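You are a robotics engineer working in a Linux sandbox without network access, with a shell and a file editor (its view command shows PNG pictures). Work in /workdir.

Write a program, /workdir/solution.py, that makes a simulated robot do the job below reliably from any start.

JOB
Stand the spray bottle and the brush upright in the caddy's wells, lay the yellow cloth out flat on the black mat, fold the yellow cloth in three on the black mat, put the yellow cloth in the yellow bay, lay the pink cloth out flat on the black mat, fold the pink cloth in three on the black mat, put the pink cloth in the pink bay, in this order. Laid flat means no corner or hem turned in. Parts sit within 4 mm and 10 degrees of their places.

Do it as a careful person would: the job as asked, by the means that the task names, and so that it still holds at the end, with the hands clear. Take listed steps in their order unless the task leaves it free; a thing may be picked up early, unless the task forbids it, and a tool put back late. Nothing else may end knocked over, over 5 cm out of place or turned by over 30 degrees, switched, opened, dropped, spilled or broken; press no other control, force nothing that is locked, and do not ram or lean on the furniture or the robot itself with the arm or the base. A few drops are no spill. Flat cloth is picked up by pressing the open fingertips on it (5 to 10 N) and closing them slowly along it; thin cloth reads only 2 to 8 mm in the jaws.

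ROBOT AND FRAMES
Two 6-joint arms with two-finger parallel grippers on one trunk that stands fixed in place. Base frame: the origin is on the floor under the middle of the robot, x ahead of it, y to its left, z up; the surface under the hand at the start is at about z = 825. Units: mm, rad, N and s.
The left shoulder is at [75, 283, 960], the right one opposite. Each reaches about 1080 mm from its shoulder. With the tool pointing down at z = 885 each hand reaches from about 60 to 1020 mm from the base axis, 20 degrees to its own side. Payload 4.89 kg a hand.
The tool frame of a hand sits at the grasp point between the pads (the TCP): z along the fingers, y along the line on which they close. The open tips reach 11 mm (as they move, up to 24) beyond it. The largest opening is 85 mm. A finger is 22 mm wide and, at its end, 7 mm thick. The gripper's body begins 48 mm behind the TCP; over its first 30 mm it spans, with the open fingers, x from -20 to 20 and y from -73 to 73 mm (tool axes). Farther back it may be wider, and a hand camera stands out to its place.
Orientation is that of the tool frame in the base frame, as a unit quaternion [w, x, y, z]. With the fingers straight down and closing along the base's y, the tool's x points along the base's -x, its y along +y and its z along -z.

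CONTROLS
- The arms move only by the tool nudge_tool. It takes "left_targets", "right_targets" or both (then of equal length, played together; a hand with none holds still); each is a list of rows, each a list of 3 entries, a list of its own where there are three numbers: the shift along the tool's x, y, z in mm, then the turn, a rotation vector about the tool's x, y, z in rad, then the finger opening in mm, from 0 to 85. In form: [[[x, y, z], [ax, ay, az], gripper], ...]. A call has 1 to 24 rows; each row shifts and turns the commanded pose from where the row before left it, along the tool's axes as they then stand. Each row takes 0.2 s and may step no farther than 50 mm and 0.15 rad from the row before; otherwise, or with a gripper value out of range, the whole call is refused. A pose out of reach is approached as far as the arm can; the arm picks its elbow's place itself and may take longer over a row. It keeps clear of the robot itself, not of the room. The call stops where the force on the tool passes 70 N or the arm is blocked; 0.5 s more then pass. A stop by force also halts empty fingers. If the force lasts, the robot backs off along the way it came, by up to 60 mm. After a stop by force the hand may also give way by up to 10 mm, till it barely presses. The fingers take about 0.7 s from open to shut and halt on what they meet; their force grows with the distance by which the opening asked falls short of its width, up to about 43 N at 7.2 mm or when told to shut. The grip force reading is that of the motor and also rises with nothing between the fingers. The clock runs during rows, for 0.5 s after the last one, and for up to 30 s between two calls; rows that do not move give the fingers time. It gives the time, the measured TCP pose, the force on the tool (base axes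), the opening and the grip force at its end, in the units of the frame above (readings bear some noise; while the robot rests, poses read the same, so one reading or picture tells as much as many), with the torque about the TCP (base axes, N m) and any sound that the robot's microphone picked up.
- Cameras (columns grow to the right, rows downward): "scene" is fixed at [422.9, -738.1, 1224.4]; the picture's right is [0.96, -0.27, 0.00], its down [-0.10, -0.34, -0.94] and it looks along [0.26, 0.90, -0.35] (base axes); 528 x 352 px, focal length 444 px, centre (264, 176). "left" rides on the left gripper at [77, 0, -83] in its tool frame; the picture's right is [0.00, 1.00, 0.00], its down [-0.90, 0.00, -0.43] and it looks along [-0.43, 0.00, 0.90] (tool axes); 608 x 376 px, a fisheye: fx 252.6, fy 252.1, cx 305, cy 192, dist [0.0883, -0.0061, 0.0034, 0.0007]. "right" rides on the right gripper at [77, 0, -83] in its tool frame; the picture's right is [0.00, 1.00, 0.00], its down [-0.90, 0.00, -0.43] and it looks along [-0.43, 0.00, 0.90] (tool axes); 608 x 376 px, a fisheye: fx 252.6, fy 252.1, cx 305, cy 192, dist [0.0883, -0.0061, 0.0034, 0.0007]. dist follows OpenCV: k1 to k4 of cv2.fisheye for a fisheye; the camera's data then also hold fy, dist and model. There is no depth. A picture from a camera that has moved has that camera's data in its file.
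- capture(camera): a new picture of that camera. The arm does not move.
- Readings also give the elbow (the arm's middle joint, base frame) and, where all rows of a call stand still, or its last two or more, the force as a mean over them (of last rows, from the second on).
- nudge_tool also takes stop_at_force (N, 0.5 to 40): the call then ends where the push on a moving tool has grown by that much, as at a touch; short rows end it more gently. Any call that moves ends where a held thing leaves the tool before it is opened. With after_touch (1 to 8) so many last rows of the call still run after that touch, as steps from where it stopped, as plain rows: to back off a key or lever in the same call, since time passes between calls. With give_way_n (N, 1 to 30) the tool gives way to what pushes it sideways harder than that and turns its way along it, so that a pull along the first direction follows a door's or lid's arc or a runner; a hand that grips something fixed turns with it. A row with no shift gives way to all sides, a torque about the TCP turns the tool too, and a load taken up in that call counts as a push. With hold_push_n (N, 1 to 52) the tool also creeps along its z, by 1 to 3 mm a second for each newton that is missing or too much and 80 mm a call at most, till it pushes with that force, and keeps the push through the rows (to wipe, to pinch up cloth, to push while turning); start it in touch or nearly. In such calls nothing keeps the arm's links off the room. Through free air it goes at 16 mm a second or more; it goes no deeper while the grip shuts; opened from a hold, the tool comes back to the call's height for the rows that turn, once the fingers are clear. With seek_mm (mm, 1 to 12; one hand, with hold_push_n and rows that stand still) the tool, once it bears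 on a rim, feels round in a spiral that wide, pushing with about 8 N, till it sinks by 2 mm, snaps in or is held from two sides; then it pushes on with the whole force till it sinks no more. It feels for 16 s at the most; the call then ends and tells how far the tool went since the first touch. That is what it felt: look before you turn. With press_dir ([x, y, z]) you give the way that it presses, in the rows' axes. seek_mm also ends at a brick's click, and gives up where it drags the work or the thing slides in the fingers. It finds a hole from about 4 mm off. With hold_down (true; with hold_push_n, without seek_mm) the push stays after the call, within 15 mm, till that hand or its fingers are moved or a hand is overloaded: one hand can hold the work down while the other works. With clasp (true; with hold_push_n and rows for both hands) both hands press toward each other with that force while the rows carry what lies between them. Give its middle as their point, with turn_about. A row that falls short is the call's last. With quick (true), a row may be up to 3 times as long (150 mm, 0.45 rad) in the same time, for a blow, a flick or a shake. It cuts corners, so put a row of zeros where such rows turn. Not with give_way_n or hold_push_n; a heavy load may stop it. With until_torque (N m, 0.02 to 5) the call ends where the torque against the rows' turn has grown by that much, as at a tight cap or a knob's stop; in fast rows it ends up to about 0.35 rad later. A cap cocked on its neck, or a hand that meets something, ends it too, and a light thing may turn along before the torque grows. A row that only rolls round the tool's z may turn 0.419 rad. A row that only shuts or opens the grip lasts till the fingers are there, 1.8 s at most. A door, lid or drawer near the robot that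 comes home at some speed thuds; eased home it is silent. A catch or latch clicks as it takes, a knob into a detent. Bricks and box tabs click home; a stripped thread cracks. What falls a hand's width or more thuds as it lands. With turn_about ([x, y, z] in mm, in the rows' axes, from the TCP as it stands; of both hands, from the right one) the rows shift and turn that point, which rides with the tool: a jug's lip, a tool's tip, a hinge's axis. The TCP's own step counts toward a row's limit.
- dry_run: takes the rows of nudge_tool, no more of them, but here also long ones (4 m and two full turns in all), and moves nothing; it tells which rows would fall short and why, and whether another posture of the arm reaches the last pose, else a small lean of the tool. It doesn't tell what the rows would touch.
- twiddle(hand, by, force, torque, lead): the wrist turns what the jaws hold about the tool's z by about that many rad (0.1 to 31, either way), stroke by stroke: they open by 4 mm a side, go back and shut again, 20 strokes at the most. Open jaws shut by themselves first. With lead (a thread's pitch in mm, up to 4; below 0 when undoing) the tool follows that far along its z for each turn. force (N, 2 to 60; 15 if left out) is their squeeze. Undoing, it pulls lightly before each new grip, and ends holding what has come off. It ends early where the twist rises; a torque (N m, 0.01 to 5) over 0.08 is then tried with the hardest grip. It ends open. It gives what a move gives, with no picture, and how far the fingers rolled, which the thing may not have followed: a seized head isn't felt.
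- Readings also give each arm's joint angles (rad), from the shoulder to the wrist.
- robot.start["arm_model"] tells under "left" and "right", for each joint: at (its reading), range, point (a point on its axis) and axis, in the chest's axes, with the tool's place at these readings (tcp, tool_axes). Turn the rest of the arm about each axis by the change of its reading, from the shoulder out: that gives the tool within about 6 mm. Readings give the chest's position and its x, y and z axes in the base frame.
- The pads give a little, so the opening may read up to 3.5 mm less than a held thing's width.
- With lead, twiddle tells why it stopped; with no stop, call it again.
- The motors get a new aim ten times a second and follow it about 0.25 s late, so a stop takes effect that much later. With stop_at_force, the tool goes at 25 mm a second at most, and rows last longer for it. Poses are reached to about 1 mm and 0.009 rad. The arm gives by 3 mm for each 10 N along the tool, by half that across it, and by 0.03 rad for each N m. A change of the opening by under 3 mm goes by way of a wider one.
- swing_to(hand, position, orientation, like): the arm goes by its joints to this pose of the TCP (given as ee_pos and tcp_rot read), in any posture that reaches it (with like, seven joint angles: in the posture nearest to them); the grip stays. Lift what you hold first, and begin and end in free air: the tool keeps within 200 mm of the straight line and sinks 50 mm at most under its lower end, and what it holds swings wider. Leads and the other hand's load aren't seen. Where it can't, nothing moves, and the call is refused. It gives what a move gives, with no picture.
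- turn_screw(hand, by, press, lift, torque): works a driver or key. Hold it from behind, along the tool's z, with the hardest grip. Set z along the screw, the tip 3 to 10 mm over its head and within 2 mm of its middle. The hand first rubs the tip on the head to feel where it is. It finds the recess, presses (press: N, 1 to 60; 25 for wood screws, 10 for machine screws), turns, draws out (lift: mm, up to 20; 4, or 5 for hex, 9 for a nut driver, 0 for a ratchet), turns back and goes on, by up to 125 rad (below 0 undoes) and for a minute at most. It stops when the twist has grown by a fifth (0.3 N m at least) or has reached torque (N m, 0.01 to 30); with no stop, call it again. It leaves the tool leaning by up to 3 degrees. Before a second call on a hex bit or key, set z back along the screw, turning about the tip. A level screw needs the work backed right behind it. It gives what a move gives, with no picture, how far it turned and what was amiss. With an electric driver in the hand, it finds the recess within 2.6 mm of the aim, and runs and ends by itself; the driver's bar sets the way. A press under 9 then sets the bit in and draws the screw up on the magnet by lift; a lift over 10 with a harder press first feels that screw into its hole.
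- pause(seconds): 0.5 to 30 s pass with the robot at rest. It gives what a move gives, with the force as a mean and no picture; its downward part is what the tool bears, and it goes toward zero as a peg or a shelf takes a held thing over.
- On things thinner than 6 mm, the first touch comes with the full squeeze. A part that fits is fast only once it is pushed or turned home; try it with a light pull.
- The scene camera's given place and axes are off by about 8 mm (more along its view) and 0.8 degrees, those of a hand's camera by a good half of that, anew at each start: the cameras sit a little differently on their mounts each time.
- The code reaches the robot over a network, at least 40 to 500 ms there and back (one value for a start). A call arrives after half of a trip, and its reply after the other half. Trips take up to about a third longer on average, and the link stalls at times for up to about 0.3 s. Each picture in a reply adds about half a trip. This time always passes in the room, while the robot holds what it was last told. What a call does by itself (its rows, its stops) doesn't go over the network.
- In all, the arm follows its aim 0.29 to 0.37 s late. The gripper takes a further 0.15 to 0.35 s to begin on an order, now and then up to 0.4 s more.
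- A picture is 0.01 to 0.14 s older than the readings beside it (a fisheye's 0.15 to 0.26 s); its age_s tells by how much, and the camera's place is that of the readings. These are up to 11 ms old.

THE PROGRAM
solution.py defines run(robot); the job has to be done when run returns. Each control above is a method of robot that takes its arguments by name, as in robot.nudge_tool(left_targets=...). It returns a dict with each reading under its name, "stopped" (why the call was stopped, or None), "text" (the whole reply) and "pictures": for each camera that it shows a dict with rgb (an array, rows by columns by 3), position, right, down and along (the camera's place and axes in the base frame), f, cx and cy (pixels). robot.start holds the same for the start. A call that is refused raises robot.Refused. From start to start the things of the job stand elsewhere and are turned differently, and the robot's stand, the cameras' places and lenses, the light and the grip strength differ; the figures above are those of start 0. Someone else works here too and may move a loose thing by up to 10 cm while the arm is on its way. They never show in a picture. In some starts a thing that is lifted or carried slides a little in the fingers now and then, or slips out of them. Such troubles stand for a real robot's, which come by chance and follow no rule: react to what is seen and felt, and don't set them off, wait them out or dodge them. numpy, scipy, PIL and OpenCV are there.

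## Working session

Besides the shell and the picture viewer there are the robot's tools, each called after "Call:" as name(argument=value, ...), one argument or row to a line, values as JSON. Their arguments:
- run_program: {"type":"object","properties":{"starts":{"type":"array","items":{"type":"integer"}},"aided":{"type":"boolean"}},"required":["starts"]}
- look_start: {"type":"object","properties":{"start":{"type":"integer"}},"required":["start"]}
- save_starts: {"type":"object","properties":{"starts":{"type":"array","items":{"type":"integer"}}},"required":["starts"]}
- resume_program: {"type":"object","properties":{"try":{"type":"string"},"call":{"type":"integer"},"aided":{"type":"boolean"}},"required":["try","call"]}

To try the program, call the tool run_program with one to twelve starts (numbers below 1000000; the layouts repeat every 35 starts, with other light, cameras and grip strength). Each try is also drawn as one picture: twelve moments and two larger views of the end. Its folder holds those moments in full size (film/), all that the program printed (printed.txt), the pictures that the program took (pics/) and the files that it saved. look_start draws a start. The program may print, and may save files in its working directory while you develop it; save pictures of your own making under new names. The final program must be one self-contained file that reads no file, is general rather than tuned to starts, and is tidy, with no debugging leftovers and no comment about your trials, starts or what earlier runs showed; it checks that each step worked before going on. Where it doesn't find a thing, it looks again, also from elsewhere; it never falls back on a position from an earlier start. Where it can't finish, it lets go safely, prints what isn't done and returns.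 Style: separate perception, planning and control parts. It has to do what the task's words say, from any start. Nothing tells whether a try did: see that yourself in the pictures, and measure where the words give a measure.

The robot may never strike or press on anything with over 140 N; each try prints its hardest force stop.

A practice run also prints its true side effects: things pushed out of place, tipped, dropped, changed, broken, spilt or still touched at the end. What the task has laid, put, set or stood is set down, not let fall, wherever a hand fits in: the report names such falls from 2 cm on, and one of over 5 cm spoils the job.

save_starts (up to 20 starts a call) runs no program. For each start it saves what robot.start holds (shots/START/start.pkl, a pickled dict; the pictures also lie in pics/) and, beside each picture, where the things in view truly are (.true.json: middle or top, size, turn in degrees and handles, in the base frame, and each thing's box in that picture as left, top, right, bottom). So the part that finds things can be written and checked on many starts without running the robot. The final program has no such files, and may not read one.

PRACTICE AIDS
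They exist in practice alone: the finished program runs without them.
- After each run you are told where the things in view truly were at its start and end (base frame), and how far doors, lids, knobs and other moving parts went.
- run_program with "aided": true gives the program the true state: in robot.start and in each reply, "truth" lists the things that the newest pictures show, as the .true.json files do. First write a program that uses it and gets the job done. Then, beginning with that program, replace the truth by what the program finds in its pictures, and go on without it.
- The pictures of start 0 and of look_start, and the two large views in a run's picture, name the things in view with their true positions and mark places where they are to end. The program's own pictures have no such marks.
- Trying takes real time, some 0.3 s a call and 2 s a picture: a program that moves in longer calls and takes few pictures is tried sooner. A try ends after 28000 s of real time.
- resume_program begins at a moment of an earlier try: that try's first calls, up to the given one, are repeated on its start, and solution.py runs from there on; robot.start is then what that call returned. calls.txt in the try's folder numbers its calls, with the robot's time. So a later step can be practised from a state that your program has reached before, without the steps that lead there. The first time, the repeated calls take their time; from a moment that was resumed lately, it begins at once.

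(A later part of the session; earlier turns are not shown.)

```bash
cd /workdir && cat src/51_things_job.py src/52_cloth_job.py
```

```text
# ----------------------------------------------------------------------------
# The job: the bottle and the brush into their wells
# ----------------------------------------------------------------------------

GOOD_MATCH, MOST_TRIES = 0.42, 10
# Where a hand stands on the mat to look for them.
LOOKOUTS = ((LEFT, (-90, 270)), (LEFT, (-90, 360)), (LEFT, (-70, 20)), (RIGHT, (110, 0)), (LEFT, (100, 260)), (RIGHT, (400, 120)))
FAR_ASIDE = (240.0, -420.0)


class ThingsJob:
    def __init__(self, scene):
        self.scene, self.hands, self.mat, self.obstacles = scene, scene.hands, scene.mat, scene.obstacles
        self.bench, self.planner = scene.bench, HoldPlanner(scene.mat, scene.obstacles)
        self.sightings, self.stood = {}, set()

    # Looking

    def _note(self, thing, sighting):
        self.sightings[thing.name] = sighting
        self.obstacles.note(thing, sighting)

    def _with_second(self, view, shift):
        """The shades of a view and of another one from so far along the mat."""
        aim = self.hands.aim[view.hand]
        self.hands.move({view.hand: within_reach(view.hand, aim._replace(p=aim.p + self.mat.along(shift)))})
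        return [Shades(view), Shades(self.hands.look(view.hand))]

    def _spot(self, shades):
        """Notes the things that two views show outside the wells; gives their sightings by name."""
        seen = {}
        for thing in sorted(THINGS, key=lambda thing: thing.name not in self.stood):
            if thing.name not in self.stood:
                sighting = find_thing(shades, thing, self.scene.floor_at)
                log('   spot', thing.name, sighting and (sighting.foot.round(1), sighting.axis.round(2), round(float(sighting.match), 2)), DEBUG_thing(thing))
                if sighting is None or sighting.match < GOOD_MATCH:
                    continue
                seen[thing.name] = sighting
                self._note(thing, sighting)
            for one in shades:
                one.strike_off(thing, self.sightings[thing.name])
        return seen

    def check_wells(self):
        """Looks at the caddy and notes which things stand in their wells; gives the two views."""
        shades = self._with_second(self.scene.measure_caddy(), -90 * V)
        caddy = self.obstacles.caddy
        self.stood = {thing.name for thing in THINGS if in_well(shades, thing, caddy)}
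        for thing in THINGS:
            if thing.name in self.stood:
                self._note(thing, Sighting(caddy.world(thing.well), UP))
        return shades

    def _note_heaps(self, view):
        outlines = [find_cloth(view, self.mat, colour, lambda u, v: v > MAT_SIDE / 2 + 50 * (u > 150), (60, 300), h=12.0)
                    for colour in DYES]
        rims = [self.mat.world(outline.points[::12])[:, :2] for outline in outlines if outline]
        if rims:
            self.planner.heaps = np.array([(x, y, TABLE_Z + 45, 2.0) for x, y in np.concatenate(rims)])

    def _search(self, thing):
        """Looks for a thing from one place after another, till it and what may stand beside it are found."""
        found = None
        for k, (look, (hand, place)) in enumerate(product((U, V), LOOKOUTS)):
            pose = Pose(self.mat.world(place + 50 * perp(look), 240.0), self.mat.yaw + heading(look), OPEN, UPRIGHT)
            self.bench.alone(hand, within_reach(hand, pose))
            view = self.hands.look(hand)
            if k == 0:
                self._note_heaps(view)
            found = self._spot(self._with_second(view, -100 * perp(look))).get(thing.name, found)
            if found and (len(self.sightings) == len(THINGS) or k >= 2):
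                return found
        raise Failed(f"the {thing.name} was not found")

    def _look_closer(self, work, sighting, shades):
        """The sighting made exact with one more picture; None if that shows the thing gone from there."""
        shades.append(Shades(self.hands.look(work.hand)))
        near = refine(shades[-1 if stands(sighting) else 0:], work.thing, sighting, 2.0, 0.5)
        log('   near', near.foot.round(1), near.axis.round(2), round(float(near.match), 2), DEBUG_thing(work.thing))
        if near.match < 0.35:
            return None
        return refine(shades, work.thing, near, 1.0, 0.125) if norm(near.foot - sighting.foot) < 4 else near

    # Doing

    def stand_in_well(self, thing):
        """Takes the thing from wherever it is seen to be, till it is seen to stand in its well."""
        for _ in range(MOST_TRIES):
            shades = self.check_wells()
            if thing.name in self.stood:
                return
            caddy = self.obstacles.caddy
            well = find_well(shades[0].view, caddy, thing)
            well = caddy.world(thing.well) if well is None else well
            sighting = self._spot(shades).get(thing.name) or self._search(thing)
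            plan = stands(sighting) and self.planner.to_well(thing, sighting.foot, well)
            if plan:
                self._move_to_well(thing, sighting, well, *plan)
            else:
                self._move_to_mat(thing, sighting)
        raise Failed(f"the {thing.name} could not be stood in its well")

    def _take(self, work, sighting, pose_for):
        """Grips a thing, looking again over it and beside it. Gives its last sighting; None if it has none."""
        shades = []
        if not stands(sighting):
            work.over(pose_for(sighting), 60.0)
            shades.append(Shades(self.hands.look(work.hand)))
        work.over(pose_for(sighting))
        sighting = self._look_closer(work, sighting, shades)
        if sighting is None:
            return None
        self._note(work.thing, sighting)
        pose = pose_for(sighting)
        arrived = work.reach_down(pose)
        sighting = self._look_closer(work, sighting, shades) or sighting
        log('   arrived', arrived, (self.hands.pos(work.hand) - pose.p).round(1), (pose_for(sighting).p - pose.p).round(1))
        if norm(pose_for(sighting).p - self.hands.pos(work.hand)) < (7.0 if arrived else 4.0) and work.shut():
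            return sighting
        work.let_go(pose.grip)
        return None

    def _move_to_well(self, thing, sighting, well, hold, yaw, end_yaw):
        work, planner = ThingHand(self.hands, self.mat, LEFT, thing), self.planner
        log('PICK', thing.name, sighting.foot.round(1), np.degrees([hold.tilt, yaw, end_yaw]).round())
        self.bench.travel({RIGHT: self.bench.parked(RIGHT)})
        sighting = self._take(work, sighting, lambda seen: holding_pose(hold, seen.foot, yaw))
        if sighting is None:
            return
        ahead = (holding_pose(hold, sighting.foot, yaw).p - self.hands.pos(LEFT))[:2] @ direction(yaw)
        well = well - np.r_[ahead * direction(end_yaw), 0.0]
        carried = work.carry(DEBUG_drop(self, thing, planner.carrying(thing, hold, (sighting.foot, yaw), (well, end_yaw))))
        if not (carried and work.insert(holding_pose(hold, well, end_yaw)._replace(grip=0.0))) and work.holds_any():
            work.set_aside(planner.setting_aside(LEFT, thing, self.hands.aim[LEFT], UP, True))
        work.let_go(thing.width + 22)

    def _move_to_mat(self, thing, sighting):
        """Takes a thing that lies, leans or stands awkwardly to the mat, and stands it there if the grasp allows."""
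        righting = self.planner.righting(thing, sighting)
        grasp, room = (righting, np.inf) if righting else self.planner.fetching(thing, sighting)
        log('RIGHTING' if righting else 'FETCH', thing.name, grasp, round(room, 1))
        work, other = ThingHand(self.hands, self.mat, grasp.hand, thing), OTHER[grasp.hand]
        parked = self.bench.parked(other)
        self.bench.travel({other: parked._replace(p=self.mat.world(FAR_ASIDE, 200.0)) if other == RIGHT else parked})
        if room < 0 and abs(sighting.axis[2]) < 0.15:
            top = sighting.foot + 0.35 * thing.length * sighting.axis + thing.width / 2 * UP
            log('ROLL')
            work.roll(top, grasp.yaw, self.planner.rolling(thing, sighting, grasp))
            return
        sighting = self._take(work, sighting, lambda seen: grasping_pose(grasp, seen))
        if sighting:
            upright = bool(righting) or sighting.axis[2] > 0.7
            work.set_aside(self.planner.setting_aside(grasp.hand, thing, self.hands.aim[grasp.hand], sighting.axis, upright))
            work.let_go(thing.width + 26)


# ----------------------------------------------------------------------------
# The job: one cloth from its heap to its bay
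# ----------------------------------------------------------------------------

MOST_LAYS, MOST_ROUNDS = 14, 4
SEARCH_PLACES = ((0.0, 290.0), (200.0, 310.0), (0.0, 0.0), (100.0, 400.0))
HEM_OPENING, HEM_INSET, HEM_MARGIN = 32.0, 16.0, 18.0
FIRST_FLAP, STRIP_WIDTH = 78.0, 84.0
SCOOP_OPENING, SCOOP_GAP, SCOOP_MARGIN, SCOOP_PUSH, STRIP_THICKNESS, THREE_LAYERS = 39.0, 4.0, 28.0, 7.0, 3.2, 2.3


class ClothJob:
    def __init__(self, scene, colour):
        self.scene, self.hands, self.mat, self.colour = scene, scene.hands, scene.mat, colour
        self.planner = Planner(scene.mat, scene.obstacles)
        self.work = ClothHands(scene.hands, self.planner)
        self.rng, self.last_seen = np.random.default_rng(VAR), None

    # Looking

    def _on_table(self, u, v):
        """Where cloth can lie outside the caddy, whose floors have the cloths' colours."""
        local = self.planner.obstacles.caddy.local(self.mat.world(np.stack([u, v], -1)))
        return (u > -175) & (np.abs(local[..., :2]) > CADDY_SIZE / 2 + 1).any(-1)

    def _look(self, centre, looks):
        """The cloth's outline in a picture from above a place."""
        hand = RIGHT if centre[1] < 170 else LEFT
        centre = np.asarray(centre, float)
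        goals = {hand: self.planner.view(hand, centre, looks if hand == RIGHT else (U,), self.hands.aim[hand].yaw)}
        if OTHER[hand] not in self.work.held:
            goals[OTHER[hand]] = self.work.parked(OTHER[hand])
        self.work.travel(goals)
        outline = find_cloth(self.hands.look(hand), self.mat, self.colour, self._on_table, centre)
        if outline: log('view', _n[0], 'area %.0f' % outline.area, 'hid %d' % outline.hidden.sum(), [(int(k.at[0]), int(k.at[1]), int(100 * k.trust)) for k in outline.corners if k.trust > 0.1])
        return outline

    def survey(self):
        """The cloth's whole outline, looked for where it was last and then everywhere."""
        for place in ([] if self.last_seen is None else [self.last_seen]) + list(SEARCH_PLACES):
            outline = self._look(place, (U, -U) if 80 < place[1] else (U, V, -U, -V))
            if outline is None:
                continue
            if outline.hidden.sum() > 10 or norm(outline.centre - place) > 110:
                long_way = np.argmax(np.ptp(outline.points, axis=0))
                outline = self._look(outline.centre, ((V, -V), (U, -U))[long_way]) or outline
            self.last_seen = outline.centre
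            return outline
        raise Failed(f"the {self.colour} cloth was not found")

    # Laying out

    def lay_flat(self):
        """Lays the cloth out, again and again, till it is seen to lie flat; gives its box."""
        vain = 0
        for _ in range(MOST_LAYS):
            box = Box(self.survey())
            if box.spread():
                box, vain = self._smooth(box), 0
            if box.flat() or DEBUG_enough(self, box):
                return box
            vain += 1
            self._lay_anew(box.outline, vain % 3 > 0)
        raise Failed(f"the {self.colour} cloth would not lie flat")

    def _lay_anew(self, outline, by_hem):
        """Takes the cloth by both ends of a hem, at once or one by one, and lays it out."""
        work = self.work
        lay = by_hem and self.planner.hem(outline, self.rng)
        if lay:
            log('HEM', [(p.at.round(), round(p.trust, 2)) for p in lay.pinches.values()], lay.lane.drag, kinds(lay))
            self._take(lay.pinches)
        else:
            pinch = self.planner.single(outline, self.rng)
            if pinch is None:
                raise Failed(f"the {self.colour} cloth lies out of reach")
            log('ONE', pinch.at.round(), round(pinch.trust, 2), np.degrees(norm(pinch.lean)).round())
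            work.travel({RIGHT: work.parked(RIGHT)})
            self._take({LEFT: pinch})
        for offset in deg([0, 50, -50]):
            if list(work.held) != [LEFT]:
                break
            work.travel({RIGHT: work.parked(RIGHT)})
            self.last_seen = np.array([0.0, 130.0])
            if not work.trail_out(self.planner.trail_turn(work.grip(LEFT), offset)[0]) or work.held[LEFT].trust < 0.45:
                break
            lay = self._take_second((0.0, 0.0), (V,), True)
            if lay and lay.lane is DIAGONAL_LANE:
                work.lay_out(lay)
                work.let_go([h for h in work.held if h == RIGHT])
                lay = LEFT in work.held and self._take_second((60.0, 0.0), (U, V), False)
        if len(work.held) == 2:
            work.lay_out(lay)
            self.last_seen = np.zeros(2)
        work.set_down()

    def _take(self, pinches):
        """Pinches corners; a hand that comes up empty looks again and tries once more."""
        if self.work.pinch(pinches):
            return
        for hand in [h for h in pinches if h not in self.work.held]:
            old = pinches[hand]
            self.hands.move({hand: self.planner.pose(old, 70.0)._replace(grip=OPEN)})
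            outline = find_cloth(self.hands.look(hand), self.mat, self.colour, self._on_table, old.at, 110)
            near = [c for c in (outline.corners if outline else []) if norm(c.at - old.at) < 50]
            corner = max(near, key=lambda c: c.trust, default=None)
            options = self.planner.corner_pinches(hand, corner, len(pinches) == 1) if corner else []
            options = [p for p in options if abs(p.yaw - old.yaw) < 0.5]
            log('RETRY', hand, corner and round(corner.trust, 2), len(options))
            if options:
                self.work.pinch({hand: old._replace(at=options[0].at + 3 * old.inward)})

    def _take_second(self, place, looks, may_be_opposite):
        """Takes another corner with the right hand while the left holds one; gives the lay for the two."""
        outline = self._look(place, looks)
        lay = outline and self.planner.second(outline, self.work.grip(LEFT), may_be_opposite)
        if lay:
            log('DIAG' if lay.lane is DIAGONAL_LANE else 'SECOND', lay.pinches[RIGHT].at.round(), round(lay.pinches[RIGHT].trust, 2), 'd', round(norm(lay.pinches[RIGHT].at - lay.pinches[LEFT].at)), lay.lane.drag, kinds(lay), np.degrees(norm(lay.pinches[LEFT].lean)).round())
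            self.hands.move({LEFT: Pose(lean=lay.pinches[LEFT].lean)})
            self._take({RIGHT: lay.pinches[RIGHT]})
        return lay if RIGHT in self.work.held else None

    def _smooth(self, box):
        """Rolls out the turned corners of a spread cloth and draws it square on the mat; gives its last box."""
        unrolled = []
        for attempt in range(7):
            DEBUG_box(self, box)
            blunt = box.blunt_corners()
            if box.flat() or not box.spread() or len(blunt) > 2 or attempt == 6 or any(unrolled.count(s) > 1 for s in blunt):
                break
            if blunt and (attempt or box.outline.area > 0.93 * CLOTH_SIDE ** 2):
                signs = min(blunt, key=unrolled.count)
                log('UNROLL', signs, box.creased_at(signs))
                moves = unrolling_moves(box, signs, box.creased_at(signs))
                unrolled.append(signs)
            else:
                moves = (attempt % 2 and stretching_moves(box)) or smoothing_moves(box)
                log('SLIDE', [(h[0], at.round(), d.round()) for h, (at, d) in moves.items()])
            self.work.slide(moves)
            self.last_seen = np.zeros(2)
            box = Box(self.survey())
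        return box

    # Folding

    def fold_in_three(self, box):
        """Folds both sides of the flat cloth over its middle; gives the strip's box, None if a fold went wrong."""
        work = self.work
        for side, floor, width in ((-1, 2.0, CLOTH_SIDE - FIRST_FLAP), (1, 4.0, STRIP_WIDTH)):
            across = -side * box.axes[0]
            rims = {h: Corner(box.hem_point(0, side, SIDE[h] * (box.size[1] / 2 - HEM_MARGIN)), across, 1.0) for h in HANDS}
            pinches = self.planner.pair(rims, HEM_INSET, HEM_OPENING)
            if pinches and not work.pinch(pinches):
                work.pinch({h: p._replace(at=p.at + 6 * across) for h, p in pinches.items() if h not in work.held})
            if len(work.held) < 2:
                work.undo_pinch(list(work.held))
                return None
            places = work.turn_over(box.point((side * (width - box.size[0] / 2), 0)), across, floor)
            self.last_seen = box.point((-side * (box.size[0] - width) / 2, 0))
            if PEEK: DEBUG_folded(self, 'PLAIN', Box(self.survey()))
            work.comb({h: at - 16 * across for h, at in places.items()}, across, {h: p.yaw for h, p in pinches.items()}, floor)
            box = Box(self.survey())
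            DEBUG_folded(self, 'FOLDED', box)
            if not box.folded_to(width) and not DEBUG_lenient(self):
                return None
        return box

    # Putting away

    def _bay(self):
        caddy = self.scene.obstacles.caddy
        return Frame(caddy.world(BAYS[self.colour]), caddy.yaw)

    def _scoop(self, box):
        """Takes the strip's near edge with all its layers: the outer fingers start on the mat beside it."""
        a, b = box.axes
        pinches = {}
        for hand in HANDS:
            rim = Corner(box.hem_point(0, -1, SIDE[hand] * (box.size[1] / 2 - SCOOP_MARGIN)), a, 1.0)
            options = self.planner.pinches(hand, rim, SCOOP_OPENING / 2 - SCOOP_GAP, SCOOP_OPENING)
            if not options:
                return False
            pinches[hand] = min(options, key=lambda p: SIDE[hand] * direction(p.yaw - self.mat.yaw) @ b)
        log('STRIP')
        self.work.pinch(pinches, STRIP_THICKNESS)
        for h in HANDS: DEBUG_snap(self.hands, h, 'scoop')
        return min(self.hands.width(h) for h in HANDS) > THREE_LAYERS

    def _strip_in_bay(self):
        """Looks down on the bay; gives the strip that lies there, if any."""
        self.scene.measure_caddy(BAYS[self.colour] + 77 * U)
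        strip = find_strip(self.scene.caddy_view, self._bay())
        log('INBAY', strip and (strip.centre.round(1), strip.size.round(), round(np.degrees(strip.angle), 1)), DEBUG_true(self, self._bay()))
        return strip

    def put_away(self, box):
        """Carries the strip to its bay. True if it is seen to lie there."""
        work = self.work
        self._strip_in_bay()
        for _ in range(3):
            if self._scoop(box):
                break
            work.undo_pinch(list(work.held), 4.0, 2.0)
            box = Box(self.survey())
            DEBUG_folded(self, 'AGAIN', box)
            if not box.folded_to(STRIP_WIDTH) and not DEBUG_lenient(self):
                return False
        else:
            return False
        bay = self._bay()
        places = {h: (work.where(h)[:2] - box.centre) @ box.axes.T - SIDE[h] * V - SCOOP_PUSH * U for h in HANDS}
        work.carry_strip(bay, places, bay.yaw - self.mat.yaw - box.angle)
        work.bed_strip(bay, places)
        strip = self._strip_in_bay()
        strip = DEBUG_true_strip(self, strip)
        if strip and norm(strip.centre) > 2.5:
            log('NUDGE', strip)
            bay = self._bay()
            work.shift_strip(Frame(bay.world(strip.centre), bay.yaw + strip.angle), bay)
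            strip = self._strip_in_bay()
        return True

    def do(self):
        for _ in range(MOST_ROUNDS):
            box = self.lay_flat(); say(self.hands, 'FLAT %s' % box.flat())
            box = self.fold_in_three(box)
            if box and self.put_away(box):
                return
        raise Failed(f"the {self.colour} cloth could not be folded and put in its bay")
```

```bash
cd /workdir && cat dev/dbg.py dev/e14.py dev/fake.py dev/build.sh dev/ed.py dev/lg.sh
```

```text
import time, json, os
T0 = time.time()
def truth(r, name):
    for t in r.get('truth') or []:
        if t['name'] == name: return t
def log(*a):
    with open('log.txt', 'a') as f: print(*a, file=f)
def say(H, tag, *hs):
    r = H.reading
    log(tag, 't', r['t'], *[f"{h[0]} w{r[h + '_gripper_width']}" for h in hs], 'wall %.0f' % (time.time() - T0))
def load_view(f, hand=None, opening=85, mount=np.zeros(6)):
    p = json.load(open(f[:-4] + '.json')); p['rgb'] = cv2.imread(f)[..., ::-1].copy()
    return View(p, hand or ('left' if 'left' in f else 'right'), opening, mount)
np.set_printoptions(precision=2, suppress=True, linewidth=160)
_n = [0]
def DEBUG_outline(rgb, grid, o, tag=''):
    img = np.ascontiguousarray(rgb[..., ::-1]); step = grid[0, 1, 0] - grid[0, 0, 0]
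    px = lambda p: (int((p[0] - grid[0, 0, 0]) / step), int((grid[0, 0, 1] - p[1]) / step))
    for p in o.points[::6]: cv2.circle(img, px(p), 1, (255, 255, 0))
    for p in o.points[o.hidden]: cv2.circle(img, px(p), 1, (255, 0, 255))
    for k in o.corners:
        cv2.line(img, px(k.at - 3 * k.inward), px(k.at - 14 * k.inward), (0, 0, 255), 2)
        cv2.putText(img, '%d' % (100 * k.trust), px(k.at - 22 * k.inward), 0, 1.1, (0, 200, 0), 3)
    cv2.putText(img, 'A=%d' % (o.area / 100), (5, img.shape[0] - 10), 0, 1.2, (0, 0, 255), 2)
    _n[0] += 1
    cv2.imwrite('top_%02d%s.jpg' % (_n[0], tag), img)

def DEBUG_stop(H, part, arrived):
    st = H.reading['stopped']
    if st and 'as much as was asked' in st: return
    log('  !! SHORT', st, *[(h, p[-1].p.round(), round(float(np.degrees(p[-1].yaw))), H.pos(h), round(float(np.degrees(H.aim[h].yaw)))) for h, p in part.items()], H.reading['text'].split('chest axes')[-1][50:])
def variant(robot):
    x = round(float(robot.start['pictures']['left']['position'][0]))
    return {517: 0, 485: 1, 482: 2, 483: 2, 305: 3, 545: 4, 477: 5}.get(x, 0)
def DEBUG_follow(H, hand, path, here, askew, options):
    with open('follow.txt', 'a') as f:
        print(H.reading['t'], hand, 'err', (here.p - path[-1].p).round(1), 'askew %.3f' % askew, 'laststep %.0f' % (norm(path[-1].p - path[-2].p) if len(path) > 1 else -1), 'F', H.force(hand), options, bool(H.reading['stopped']), file=f)
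def DEBUG_gap(H, paths):
    g = H.least_gap(paths)
    if g < 10: log('  !! GAP', round(g), 't', H.reading['t'])
_s = [0]
def DEBUG_snap(H, hand, tag):
    _s[0] += 1; cv2.imwrite('s%02d_%s_%s.jpg' % (_s[0], hand[0], tag), H.look(hand).rgb[40:310, 155:455, ::-1])

def DEBUG_level(H, hands, idle):
    for h in hands:
        ax = direction(H.aim[h].yaw)
        log('   lvl', h[0], 'tilt %.1f' % (1000 * H.axes(h)[2, 1]), 'tq %.0f' % ((H.torque(h) - idle[h])[:2] @ ax), 'Fz %.1f' % H.force(h)[2], 'z %.1f' % (H.pos(h)[2] - 827 + tip_rise(H.aim[h].grip)))
def variant(robot): return int(robot.start['pictures']['left']['rgb'].astype(int).sum()) % 1009

def DEBUG_caddy(m, n, p, grow):
    side = {}
    for mi, ni, pi in zip(m, n, p): side.setdefault(('yp'[int(pi[0] > 0)], int(ni[0]), int(ni[1])), []).append(mi)
    log('   caddyfit grow %.2f' % grow, {''.join(map(str, k)): (round(float(np.median(v)), 1), len(v)) for k, v in sorted(side.items())})
def DEBUG_well(thing, circle, good): log('   wellfit', thing.name, circle.round(2), good.sum())

def DEBUG_strip(view, pixels, x, a, b):
    log('   stripfit', x, round(a, 2), b)
    _s[0] += 1; im = view.rgb[..., ::-1].copy(); cv2.imwrite('bay%02d.png' % _s[0], im)
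def DEBUG_box(J, box):
    log('BOX', box.centre.round(), box.size.round(), round(np.degrees(box.angle), 1), [round(box.missing(s)) for s in BOX_CORNERS], [int(100 * box.tip(s).trust) for s in BOX_CORNERS], round(box.misfit(), 1), 'cr', len(box.outline.creases), 'A %.3f' % (box.outline.area / CLOTH_SIDE ** 2), DEBUG_true(J, J.mat))
def kinds(lay): return ''.join('Q' if abs(turned(lay.pinches[h].inward, lay.turns[h]) @ lay.lane.left) > 0.7 else 'P' for h in HANDS)
def DEBUG_drop(*a): return False

LAST = {}
def DEBUG_watch(robot):
    class R:
        start, Refused = robot.start, robot.Refused
        def __getattr__(s, k): return getattr(robot, k)
        def capture(s, **k):
            r = robot.capture(**k); LAST['r'] = r; return r
    return R()
def DEBUG_true(J, F):
    t = truth(LAST.get('r', {}), J.colour + ' cloth')
    if not t: return ''
    c = F.local(t['corners']); c = c[np.argsort(np.arctan2(*(c - c.mean(0))[:, 1::-1].T))]
    return 'TRUE %s top %.0f %s' % (F.local(t['centre']).round(1), t['top_z'] - F.origin[2], ' '.join('%.0f,%.0f,%.0f' % tuple(p) for p in c))
def DEBUG_folded(J, tag, box):
    log(tag, box.centre.round(1), box.size.round(), round(np.degrees(box.angle), 1), round(box.misfit(), 1), box.folded_to(STRIP_WIDTH), DEBUG_true(J, J.mat))
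def DEBUG_true_strip(J, strip):
    t = truth(LAST.get('r', {}), J.colour + ' cloth')
    if not t: return strip
    c = J._bay().local(t['centre'])[:2]
    return Strip(c, None, strip.angle if strip else 0.0) if norm(c) < 25 else None
def DEBUG_enough(J, box):
    t = J.hands.reading['t'] - J.t0
    if t > 330 and not box.spread(): raise Failed('time')
    return t > 230 and box.spread()
def DEBUG_lenient(J): return True
def run(robot):
    global VAR, PEEK, COMB_STEP
    robot = DEBUG_watch(robot); VAR = variant(robot)
    H = Hands(robot)
    try:
        S = Scene(H); J = ThingsJob(S)
        for thing in THINGS:
            J.stand_in_well(thing); say(H, 'DONE ' + thing.name)
        for k, colour in enumerate(DYES):
            if H.reading['t'] > 520: break
            PEEK = True; COMB_STEP = (2.0, 0.7)[(VAR + k) % 2]
            log('CLOTH', colour, COMB_STEP); J = ClothJob(S, colour); J.t0 = H.reading['t']
            for _ in range(2):
                box = J.lay_flat(); say(H, 'FLAT %s' % box.flat())
                box = J.fold_in_three(box)
                if box: break
            else: raise Failed('fold')
            J.put_away(box); say(H, 'DONE ' + colour)
    except Failed as e: log('FAILED', e)
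    say(H, 'end')
"""Runs solution.py against a kinematic stand-in, with pictures redrawn from a flat drawing, to catch plain bugs."""
import sys, pickle, os, glob, json
exec(open('/workdir/solution.py').read())
class Fake:
    class Refused(Exception): pass
    def __init__(s, start, states):
        s.start = pickle.load(open('/workdir/shots/%d/start.pkl' % start, 'rb')); s.r = {k: v for k, v in s.start.items() if k != 'pictures'}
        s.p = {h: np.array(s.r[h + '_ee_pos'], float) for h in HANDS}; s.R = {h: Rotation.from_quat([0, 1, 0, 0]).as_matrix() for h in HANDS}
        T = {t['name']: t for c in ('scene', 'left', 'right') for t in json.load(open(f'/workdir/shots/{start}/pics/000_{c}.true.json'))['things']}
        s.r['stopped'] = None; s.r['text'] = ''; s.calls = 0; s.states = states; s.M = Frame(T['black mat']['top'], deg(-45)); s.C = Frame(s.M.world((302, 27.6), 2), deg(-45))
        s.things = {th.name: [np.r_[T[n]['centre'][:2], 825.], UP.copy()] for th, n in ((BOTTLE, 'screen spray bottle'), (BRUSH, 'dusting brush'))}; s.held = None
        s.pinkat = s.M.local(T['pink cloth']['centre'])[:2]; s.worst = 99
        s.start = dict(s.start); s.start['pictures'] = {h: s.capture(h, s.start)['pictures'][h] for h in HANDS}
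    def floor(s, p):
        for th in THINGS:
            if norm((s.C.world(th.well) - p)[:2]) < 2.5: return 829.
            if norm((s.C.world(th.well) - p)[:2]) < 25: return 853.5
        return 827. if np.abs(s.M.local(p)[:2]).max() < 153 else 825.
    def nudge_tool(s, **k):
        s.calls += 1; n = None; s.r['stopped'] = None
        if k.get('stop_at_force') == 1.2:
            m = int(max(1, (215 - norm(s.p[LEFT] - s.p[RIGHT])) / 6)); k = {x: v[:m] for x, v in k.items() if 'targets' in x}; s.r['stopped'] = 'as much as was asked'
        for h in HANDS:
            rows = k.get(h + '_targets')
            if not rows: continue
            assert len(rows) <= 24 and n in (None, len(rows)); n = len(rows)
            for d, t, g in rows:
                assert norm(d) <= 50 and norm(t) <= 0.15 and 0 <= g <= 85, (d, t, g)
                s.p[h] = s.p[h] + s.R[h] @ d; s.R[h] = s.R[h] @ Rotation.from_rotvec(t).as_matrix()
                y, l = yaw_and_lean(s.R[h])
                tip = s.p[h] + 24 * s.R[h][:, 2]; st = norm(wrist(h, tip, l)[1] - SHOULDER[h])
                if st > 800: log('  !! REACH', h, s.M.local(tip).round(), round(st))
                if k.get('stop_at_force') == 1.2 and len([1 for x in HANDS if k.get(x + '_targets')]) == 2 and h == RIGHT and norm(s.p[LEFT] - s.p[RIGHT]) > 200: break
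                for th in THINGS:
                    f, a = s.things[th.name]
                    if h == LEFT and s.held and s.held[0] is th:
                        f, a = s.things[th.name] = [s.p[h] + s.R[h] @ s.held[1], s.R[h] @ s.held[2]]
                        if g > th.width:
                            s.held = None
                            if f[2] > s.floor(f) + 15: s.things[th.name] = [np.r_[f[:2], s.floor(f) + th.width / 2], np.r_[direction(f[0]), 0]]
                            else: s.things[th.name] = [np.r_[f[:2], s.floor(f)], UP.copy()]
                        elif k.get('stop_at_force') and f[2] < s.floor(f): s.r['stopped'] = 'as much as was asked'
                    elif h == LEFT and g < th.width and norm(np.cross(tip - f, a)) < 12 and 10 < (tip - f) @ a < th.length:
                        f = f - s.R[h][:, 1] * ((f - tip) @ s.R[h][:, 1]); s.held = (th, s.R[h].T @ (f - s.p[h]), s.R[h].T @ a)
                    else:
                        c, r = hand_balls(h, Pose(tip, y, g, l)); tc, tr = thing_balls(th, f, a)
                        gap = (norm(c[:, None] - tc) - r[:, None] - tr).min()
                        if gap < -3 and norm(np.cross(tip - f, a)) > 15: log('  !! HIT', h, th.name, round(gap), s.M.local(tip).round())
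                if s.r['stopped'] and k.get('stop_at_force'): break
            x, y, z, w = Rotation.from_matrix(s.R[h]).as_quat()
            s.r[h + '_ee_pos'] = s.p[h].round(1).tolist(); s.r[h + '_tcp_rot'] = [w, x, y, z]
            s.r[h + '_gripper_width'] = s.held[0].width - 2 if s.held and h == LEFT else max(g, 2.5 if 'STRIP' not in open('log.txt').read().split('CLOTH')[-1] else 5.0)
        s.r['t'] += 0.2 * n + 0.5
        return dict(s.r)
    def pause(s, seconds): return dict(s.r)
    def capture(s, camera, start=None):
        h = camera; pic = dict(s.start['pictures'][h]); R = s.R[h]
        pic.update(position=s.p[h] + R @ [77, 0, -83], right=R @ [0, 1, 0], down=R @ unit([-0.9, 0, -0.43]), along=R @ unit([-0.43, 0, 0.9]))
        v = View(pic, h, 85); px = np.stack(np.meshgrid(np.arange(608), np.arange(376)), -1)
        ray = v.ray(px); on = lambda F, hh: F.local(v.place + ray * (F.origin[2] + hh - v.place[2]) / ray[..., 2:])[..., :2]
        q = on(s.M, 0); img = np.full((376, 608, 3), 200, np.uint8); img[(np.abs(q) < 153).all(-1)] = 55
        RGB = {'yellow': (190, 150, 30), 'pink': (190, 90, 130)}
        c0, c1, c2 = on(s.C, 0), on(s.C, 22), on(s.C, 24.5)
        for name, b in BAYS.items(): img[(np.abs(c0 - b) < BAY_SIZE / 2).all(-1) & (np.abs(c1 - b) < BAY_SIZE / 2).all(-1)] = RGB[name]
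        for th in THINGS: img[norm(c2 - th.well) < th.bore / 2] = 110
        for name, poly in s.states(s).items():
            top = np.zeros((2400, 2400), np.uint8); cv2.fillPoly(top, [np.int32(np.array(poly, float) * 2 + 1000)], 1)
            i = np.clip(q * 2 + 1000, 0, 2399).astype(int); img[top[i[..., 1], i[..., 0]] > 0] = RGB[name] if s.M.local(s.C.origin)[0] - 122 > np.mean(poly, 0)[0] or np.mean(poly, 0)[1] > 200 else np.array(RGB[name]) * 1.15
        for th in sorted(THINGS, key=lambda th: -norm(s.things[th.name][0] - v.place)):
            f, a = s.things[th.name]; ac = unit(np.cross(a, [.6, 0, .8])); ring = direction(np.arange(0, 6.28, .2)).T @ np.array([ac, np.cross(a, ac)])
            for lo, hi, r, sh in sorted(th.parts, key=lambda p: -abs((p[0] + p[1]) / 2 - (v.place - f) @ a)):
                pts = v.project(np.concatenate([f + e * a + r * ring for e in (lo, hi)]))
                cv2.fillConvexPoly(img, cv2.convexHull(np.int32(pts * 16)), {BLUE: (40, 80, 160), DARK: (35, 35, 35), PALE: (190, 190, 190)}[sh], cv2.LINE_AA, 4)
        pic['rgb'] = cv2.GaussianBlur(img, (0, 0), 0.7); return {'pictures': {h: pic}}
def states(s):
    parts = (open('log.txt').read() if os.path.exists('log.txt') else '').split('CLOTH')[1:] + ['', '']
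    def one(t, heap, bay):
        if t.count(' over') > 0: return np.array([(-41, -123), (41, -123), (41, 123), (-41, 123)]) + (302, 27.6) + BAYS[bay]
        if t.count(' flipped') == 2: return [(-42, -123), (42, -123), (42, 123), (-42, 123)]
        if t.count(' flipped') == 1: return np.array([(-41, -123), (123, -123), (123, 123), (-41, 123)]) * (-1 if 'SIDE 1' in t else 1, 1)
        if t.count('taut') > 2 and t.count('UNROLL') > 2: return [(-123, -123), (123, -123), (123, 123), (-123, 123)]
        if t.count('taut') > 1: return [(-123, -123), (100, -123), (123, -100), (123, 123), (-123, 123)]
        if 'taut' in t: return [(-100, 190), (-100, -130), (74, 30)]
        if 'trailed' in t: return [(-10, 275), (-60, 130), (-60, 60), (0, 0), (60, 60), (60, 130)]
        return heap
    heap = np.array([(-103, 268), (-50, 235), (50, 235), (70, 330), (-75, 320)])
    return {'yellow': one(parts[0], heap, 'yellow'), 'pink': one(parts[1], heap - (0, 290) + s.pinkat, 'pink')}
if __name__ == '__main__':
    d = '/tmp/f%s' % sys.argv[1]; os.makedirs(d, exist_ok=True); os.chdir(d); os.system('rm -f *; touch log.txt')
    f = Fake(int(sys.argv[1]), states)
    if len(sys.argv) > 2: variant = lambda r: int(sys.argv[2])
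    run(f); print(sys.argv[1:], 'calls', f.calls, 't', round(f.r['t']), [(f.C.local(p).round(1)) for p, a in f.things.values()], [l.strip() for l in open('log.txt') if '!!' in l or 'FAIL' in l][:4])
#!/bin/bash
# build.sh files... : experiment build
cd /workdir; cat "$@" > solution.py 2>/dev/null; python3 -m py_compile solution.py && date
def sub(f, *pairs):
    s=open(f).read()
    for a,b in zip(pairs[::2],pairs[1::2]):
        assert a in s, (f,a)
        s=s.replace(a,b)
    open(f,'w').write(s)
def cut(f,a,b,new):
    s=open(f).read(); i=s.index(a); j=s.index(b,i) if b else len(s); open(f,'w').write(s[:i]+new+s[j:])
#!/bin/bash
# lg.sh run start... : compact cloth log
r=$1; shift
for s in "$@"; do echo -n "== $s: "; sed -n '/CLOTH/,$p' runs/${r}_start$s/log.txt | grep -v 'caddyfit\|CADDY\| shut\| trailed\| laid\|stripfit\| flipped\| over \| bedded' | sed -E 's/wall [0-9]*//; s/^view ([0-9]+).*/#\1/; s/ t [0-9.]+ ([lr] )/ \1/; s/array|np.float64//g; s/\.([] ,])/\1/g; s/[(),]//g; s/ +/ /g; s/\[ /[/g; s/^SLIDE.*/SL/; s/^ pinched/p/; s/^BOX (\[[^]]*\]) (\[[^]]*\]) [-0-9.]+ (\[[^]]*\]) (\[[^]]*\]) ([0-9.]+) cr ([0-9]+) A 0?/B\3\4 m\5 c\6 /; s/ [lr] w/ /g; s/^ taut ([0-9]+).*/T\1/; s/^(HEM|ONE|DIAG|SECOND) \[\[?[-0-9 ]*\]/\1/' | cut -c1-${W:-70} | tr '\n' ';'; echo; done
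```

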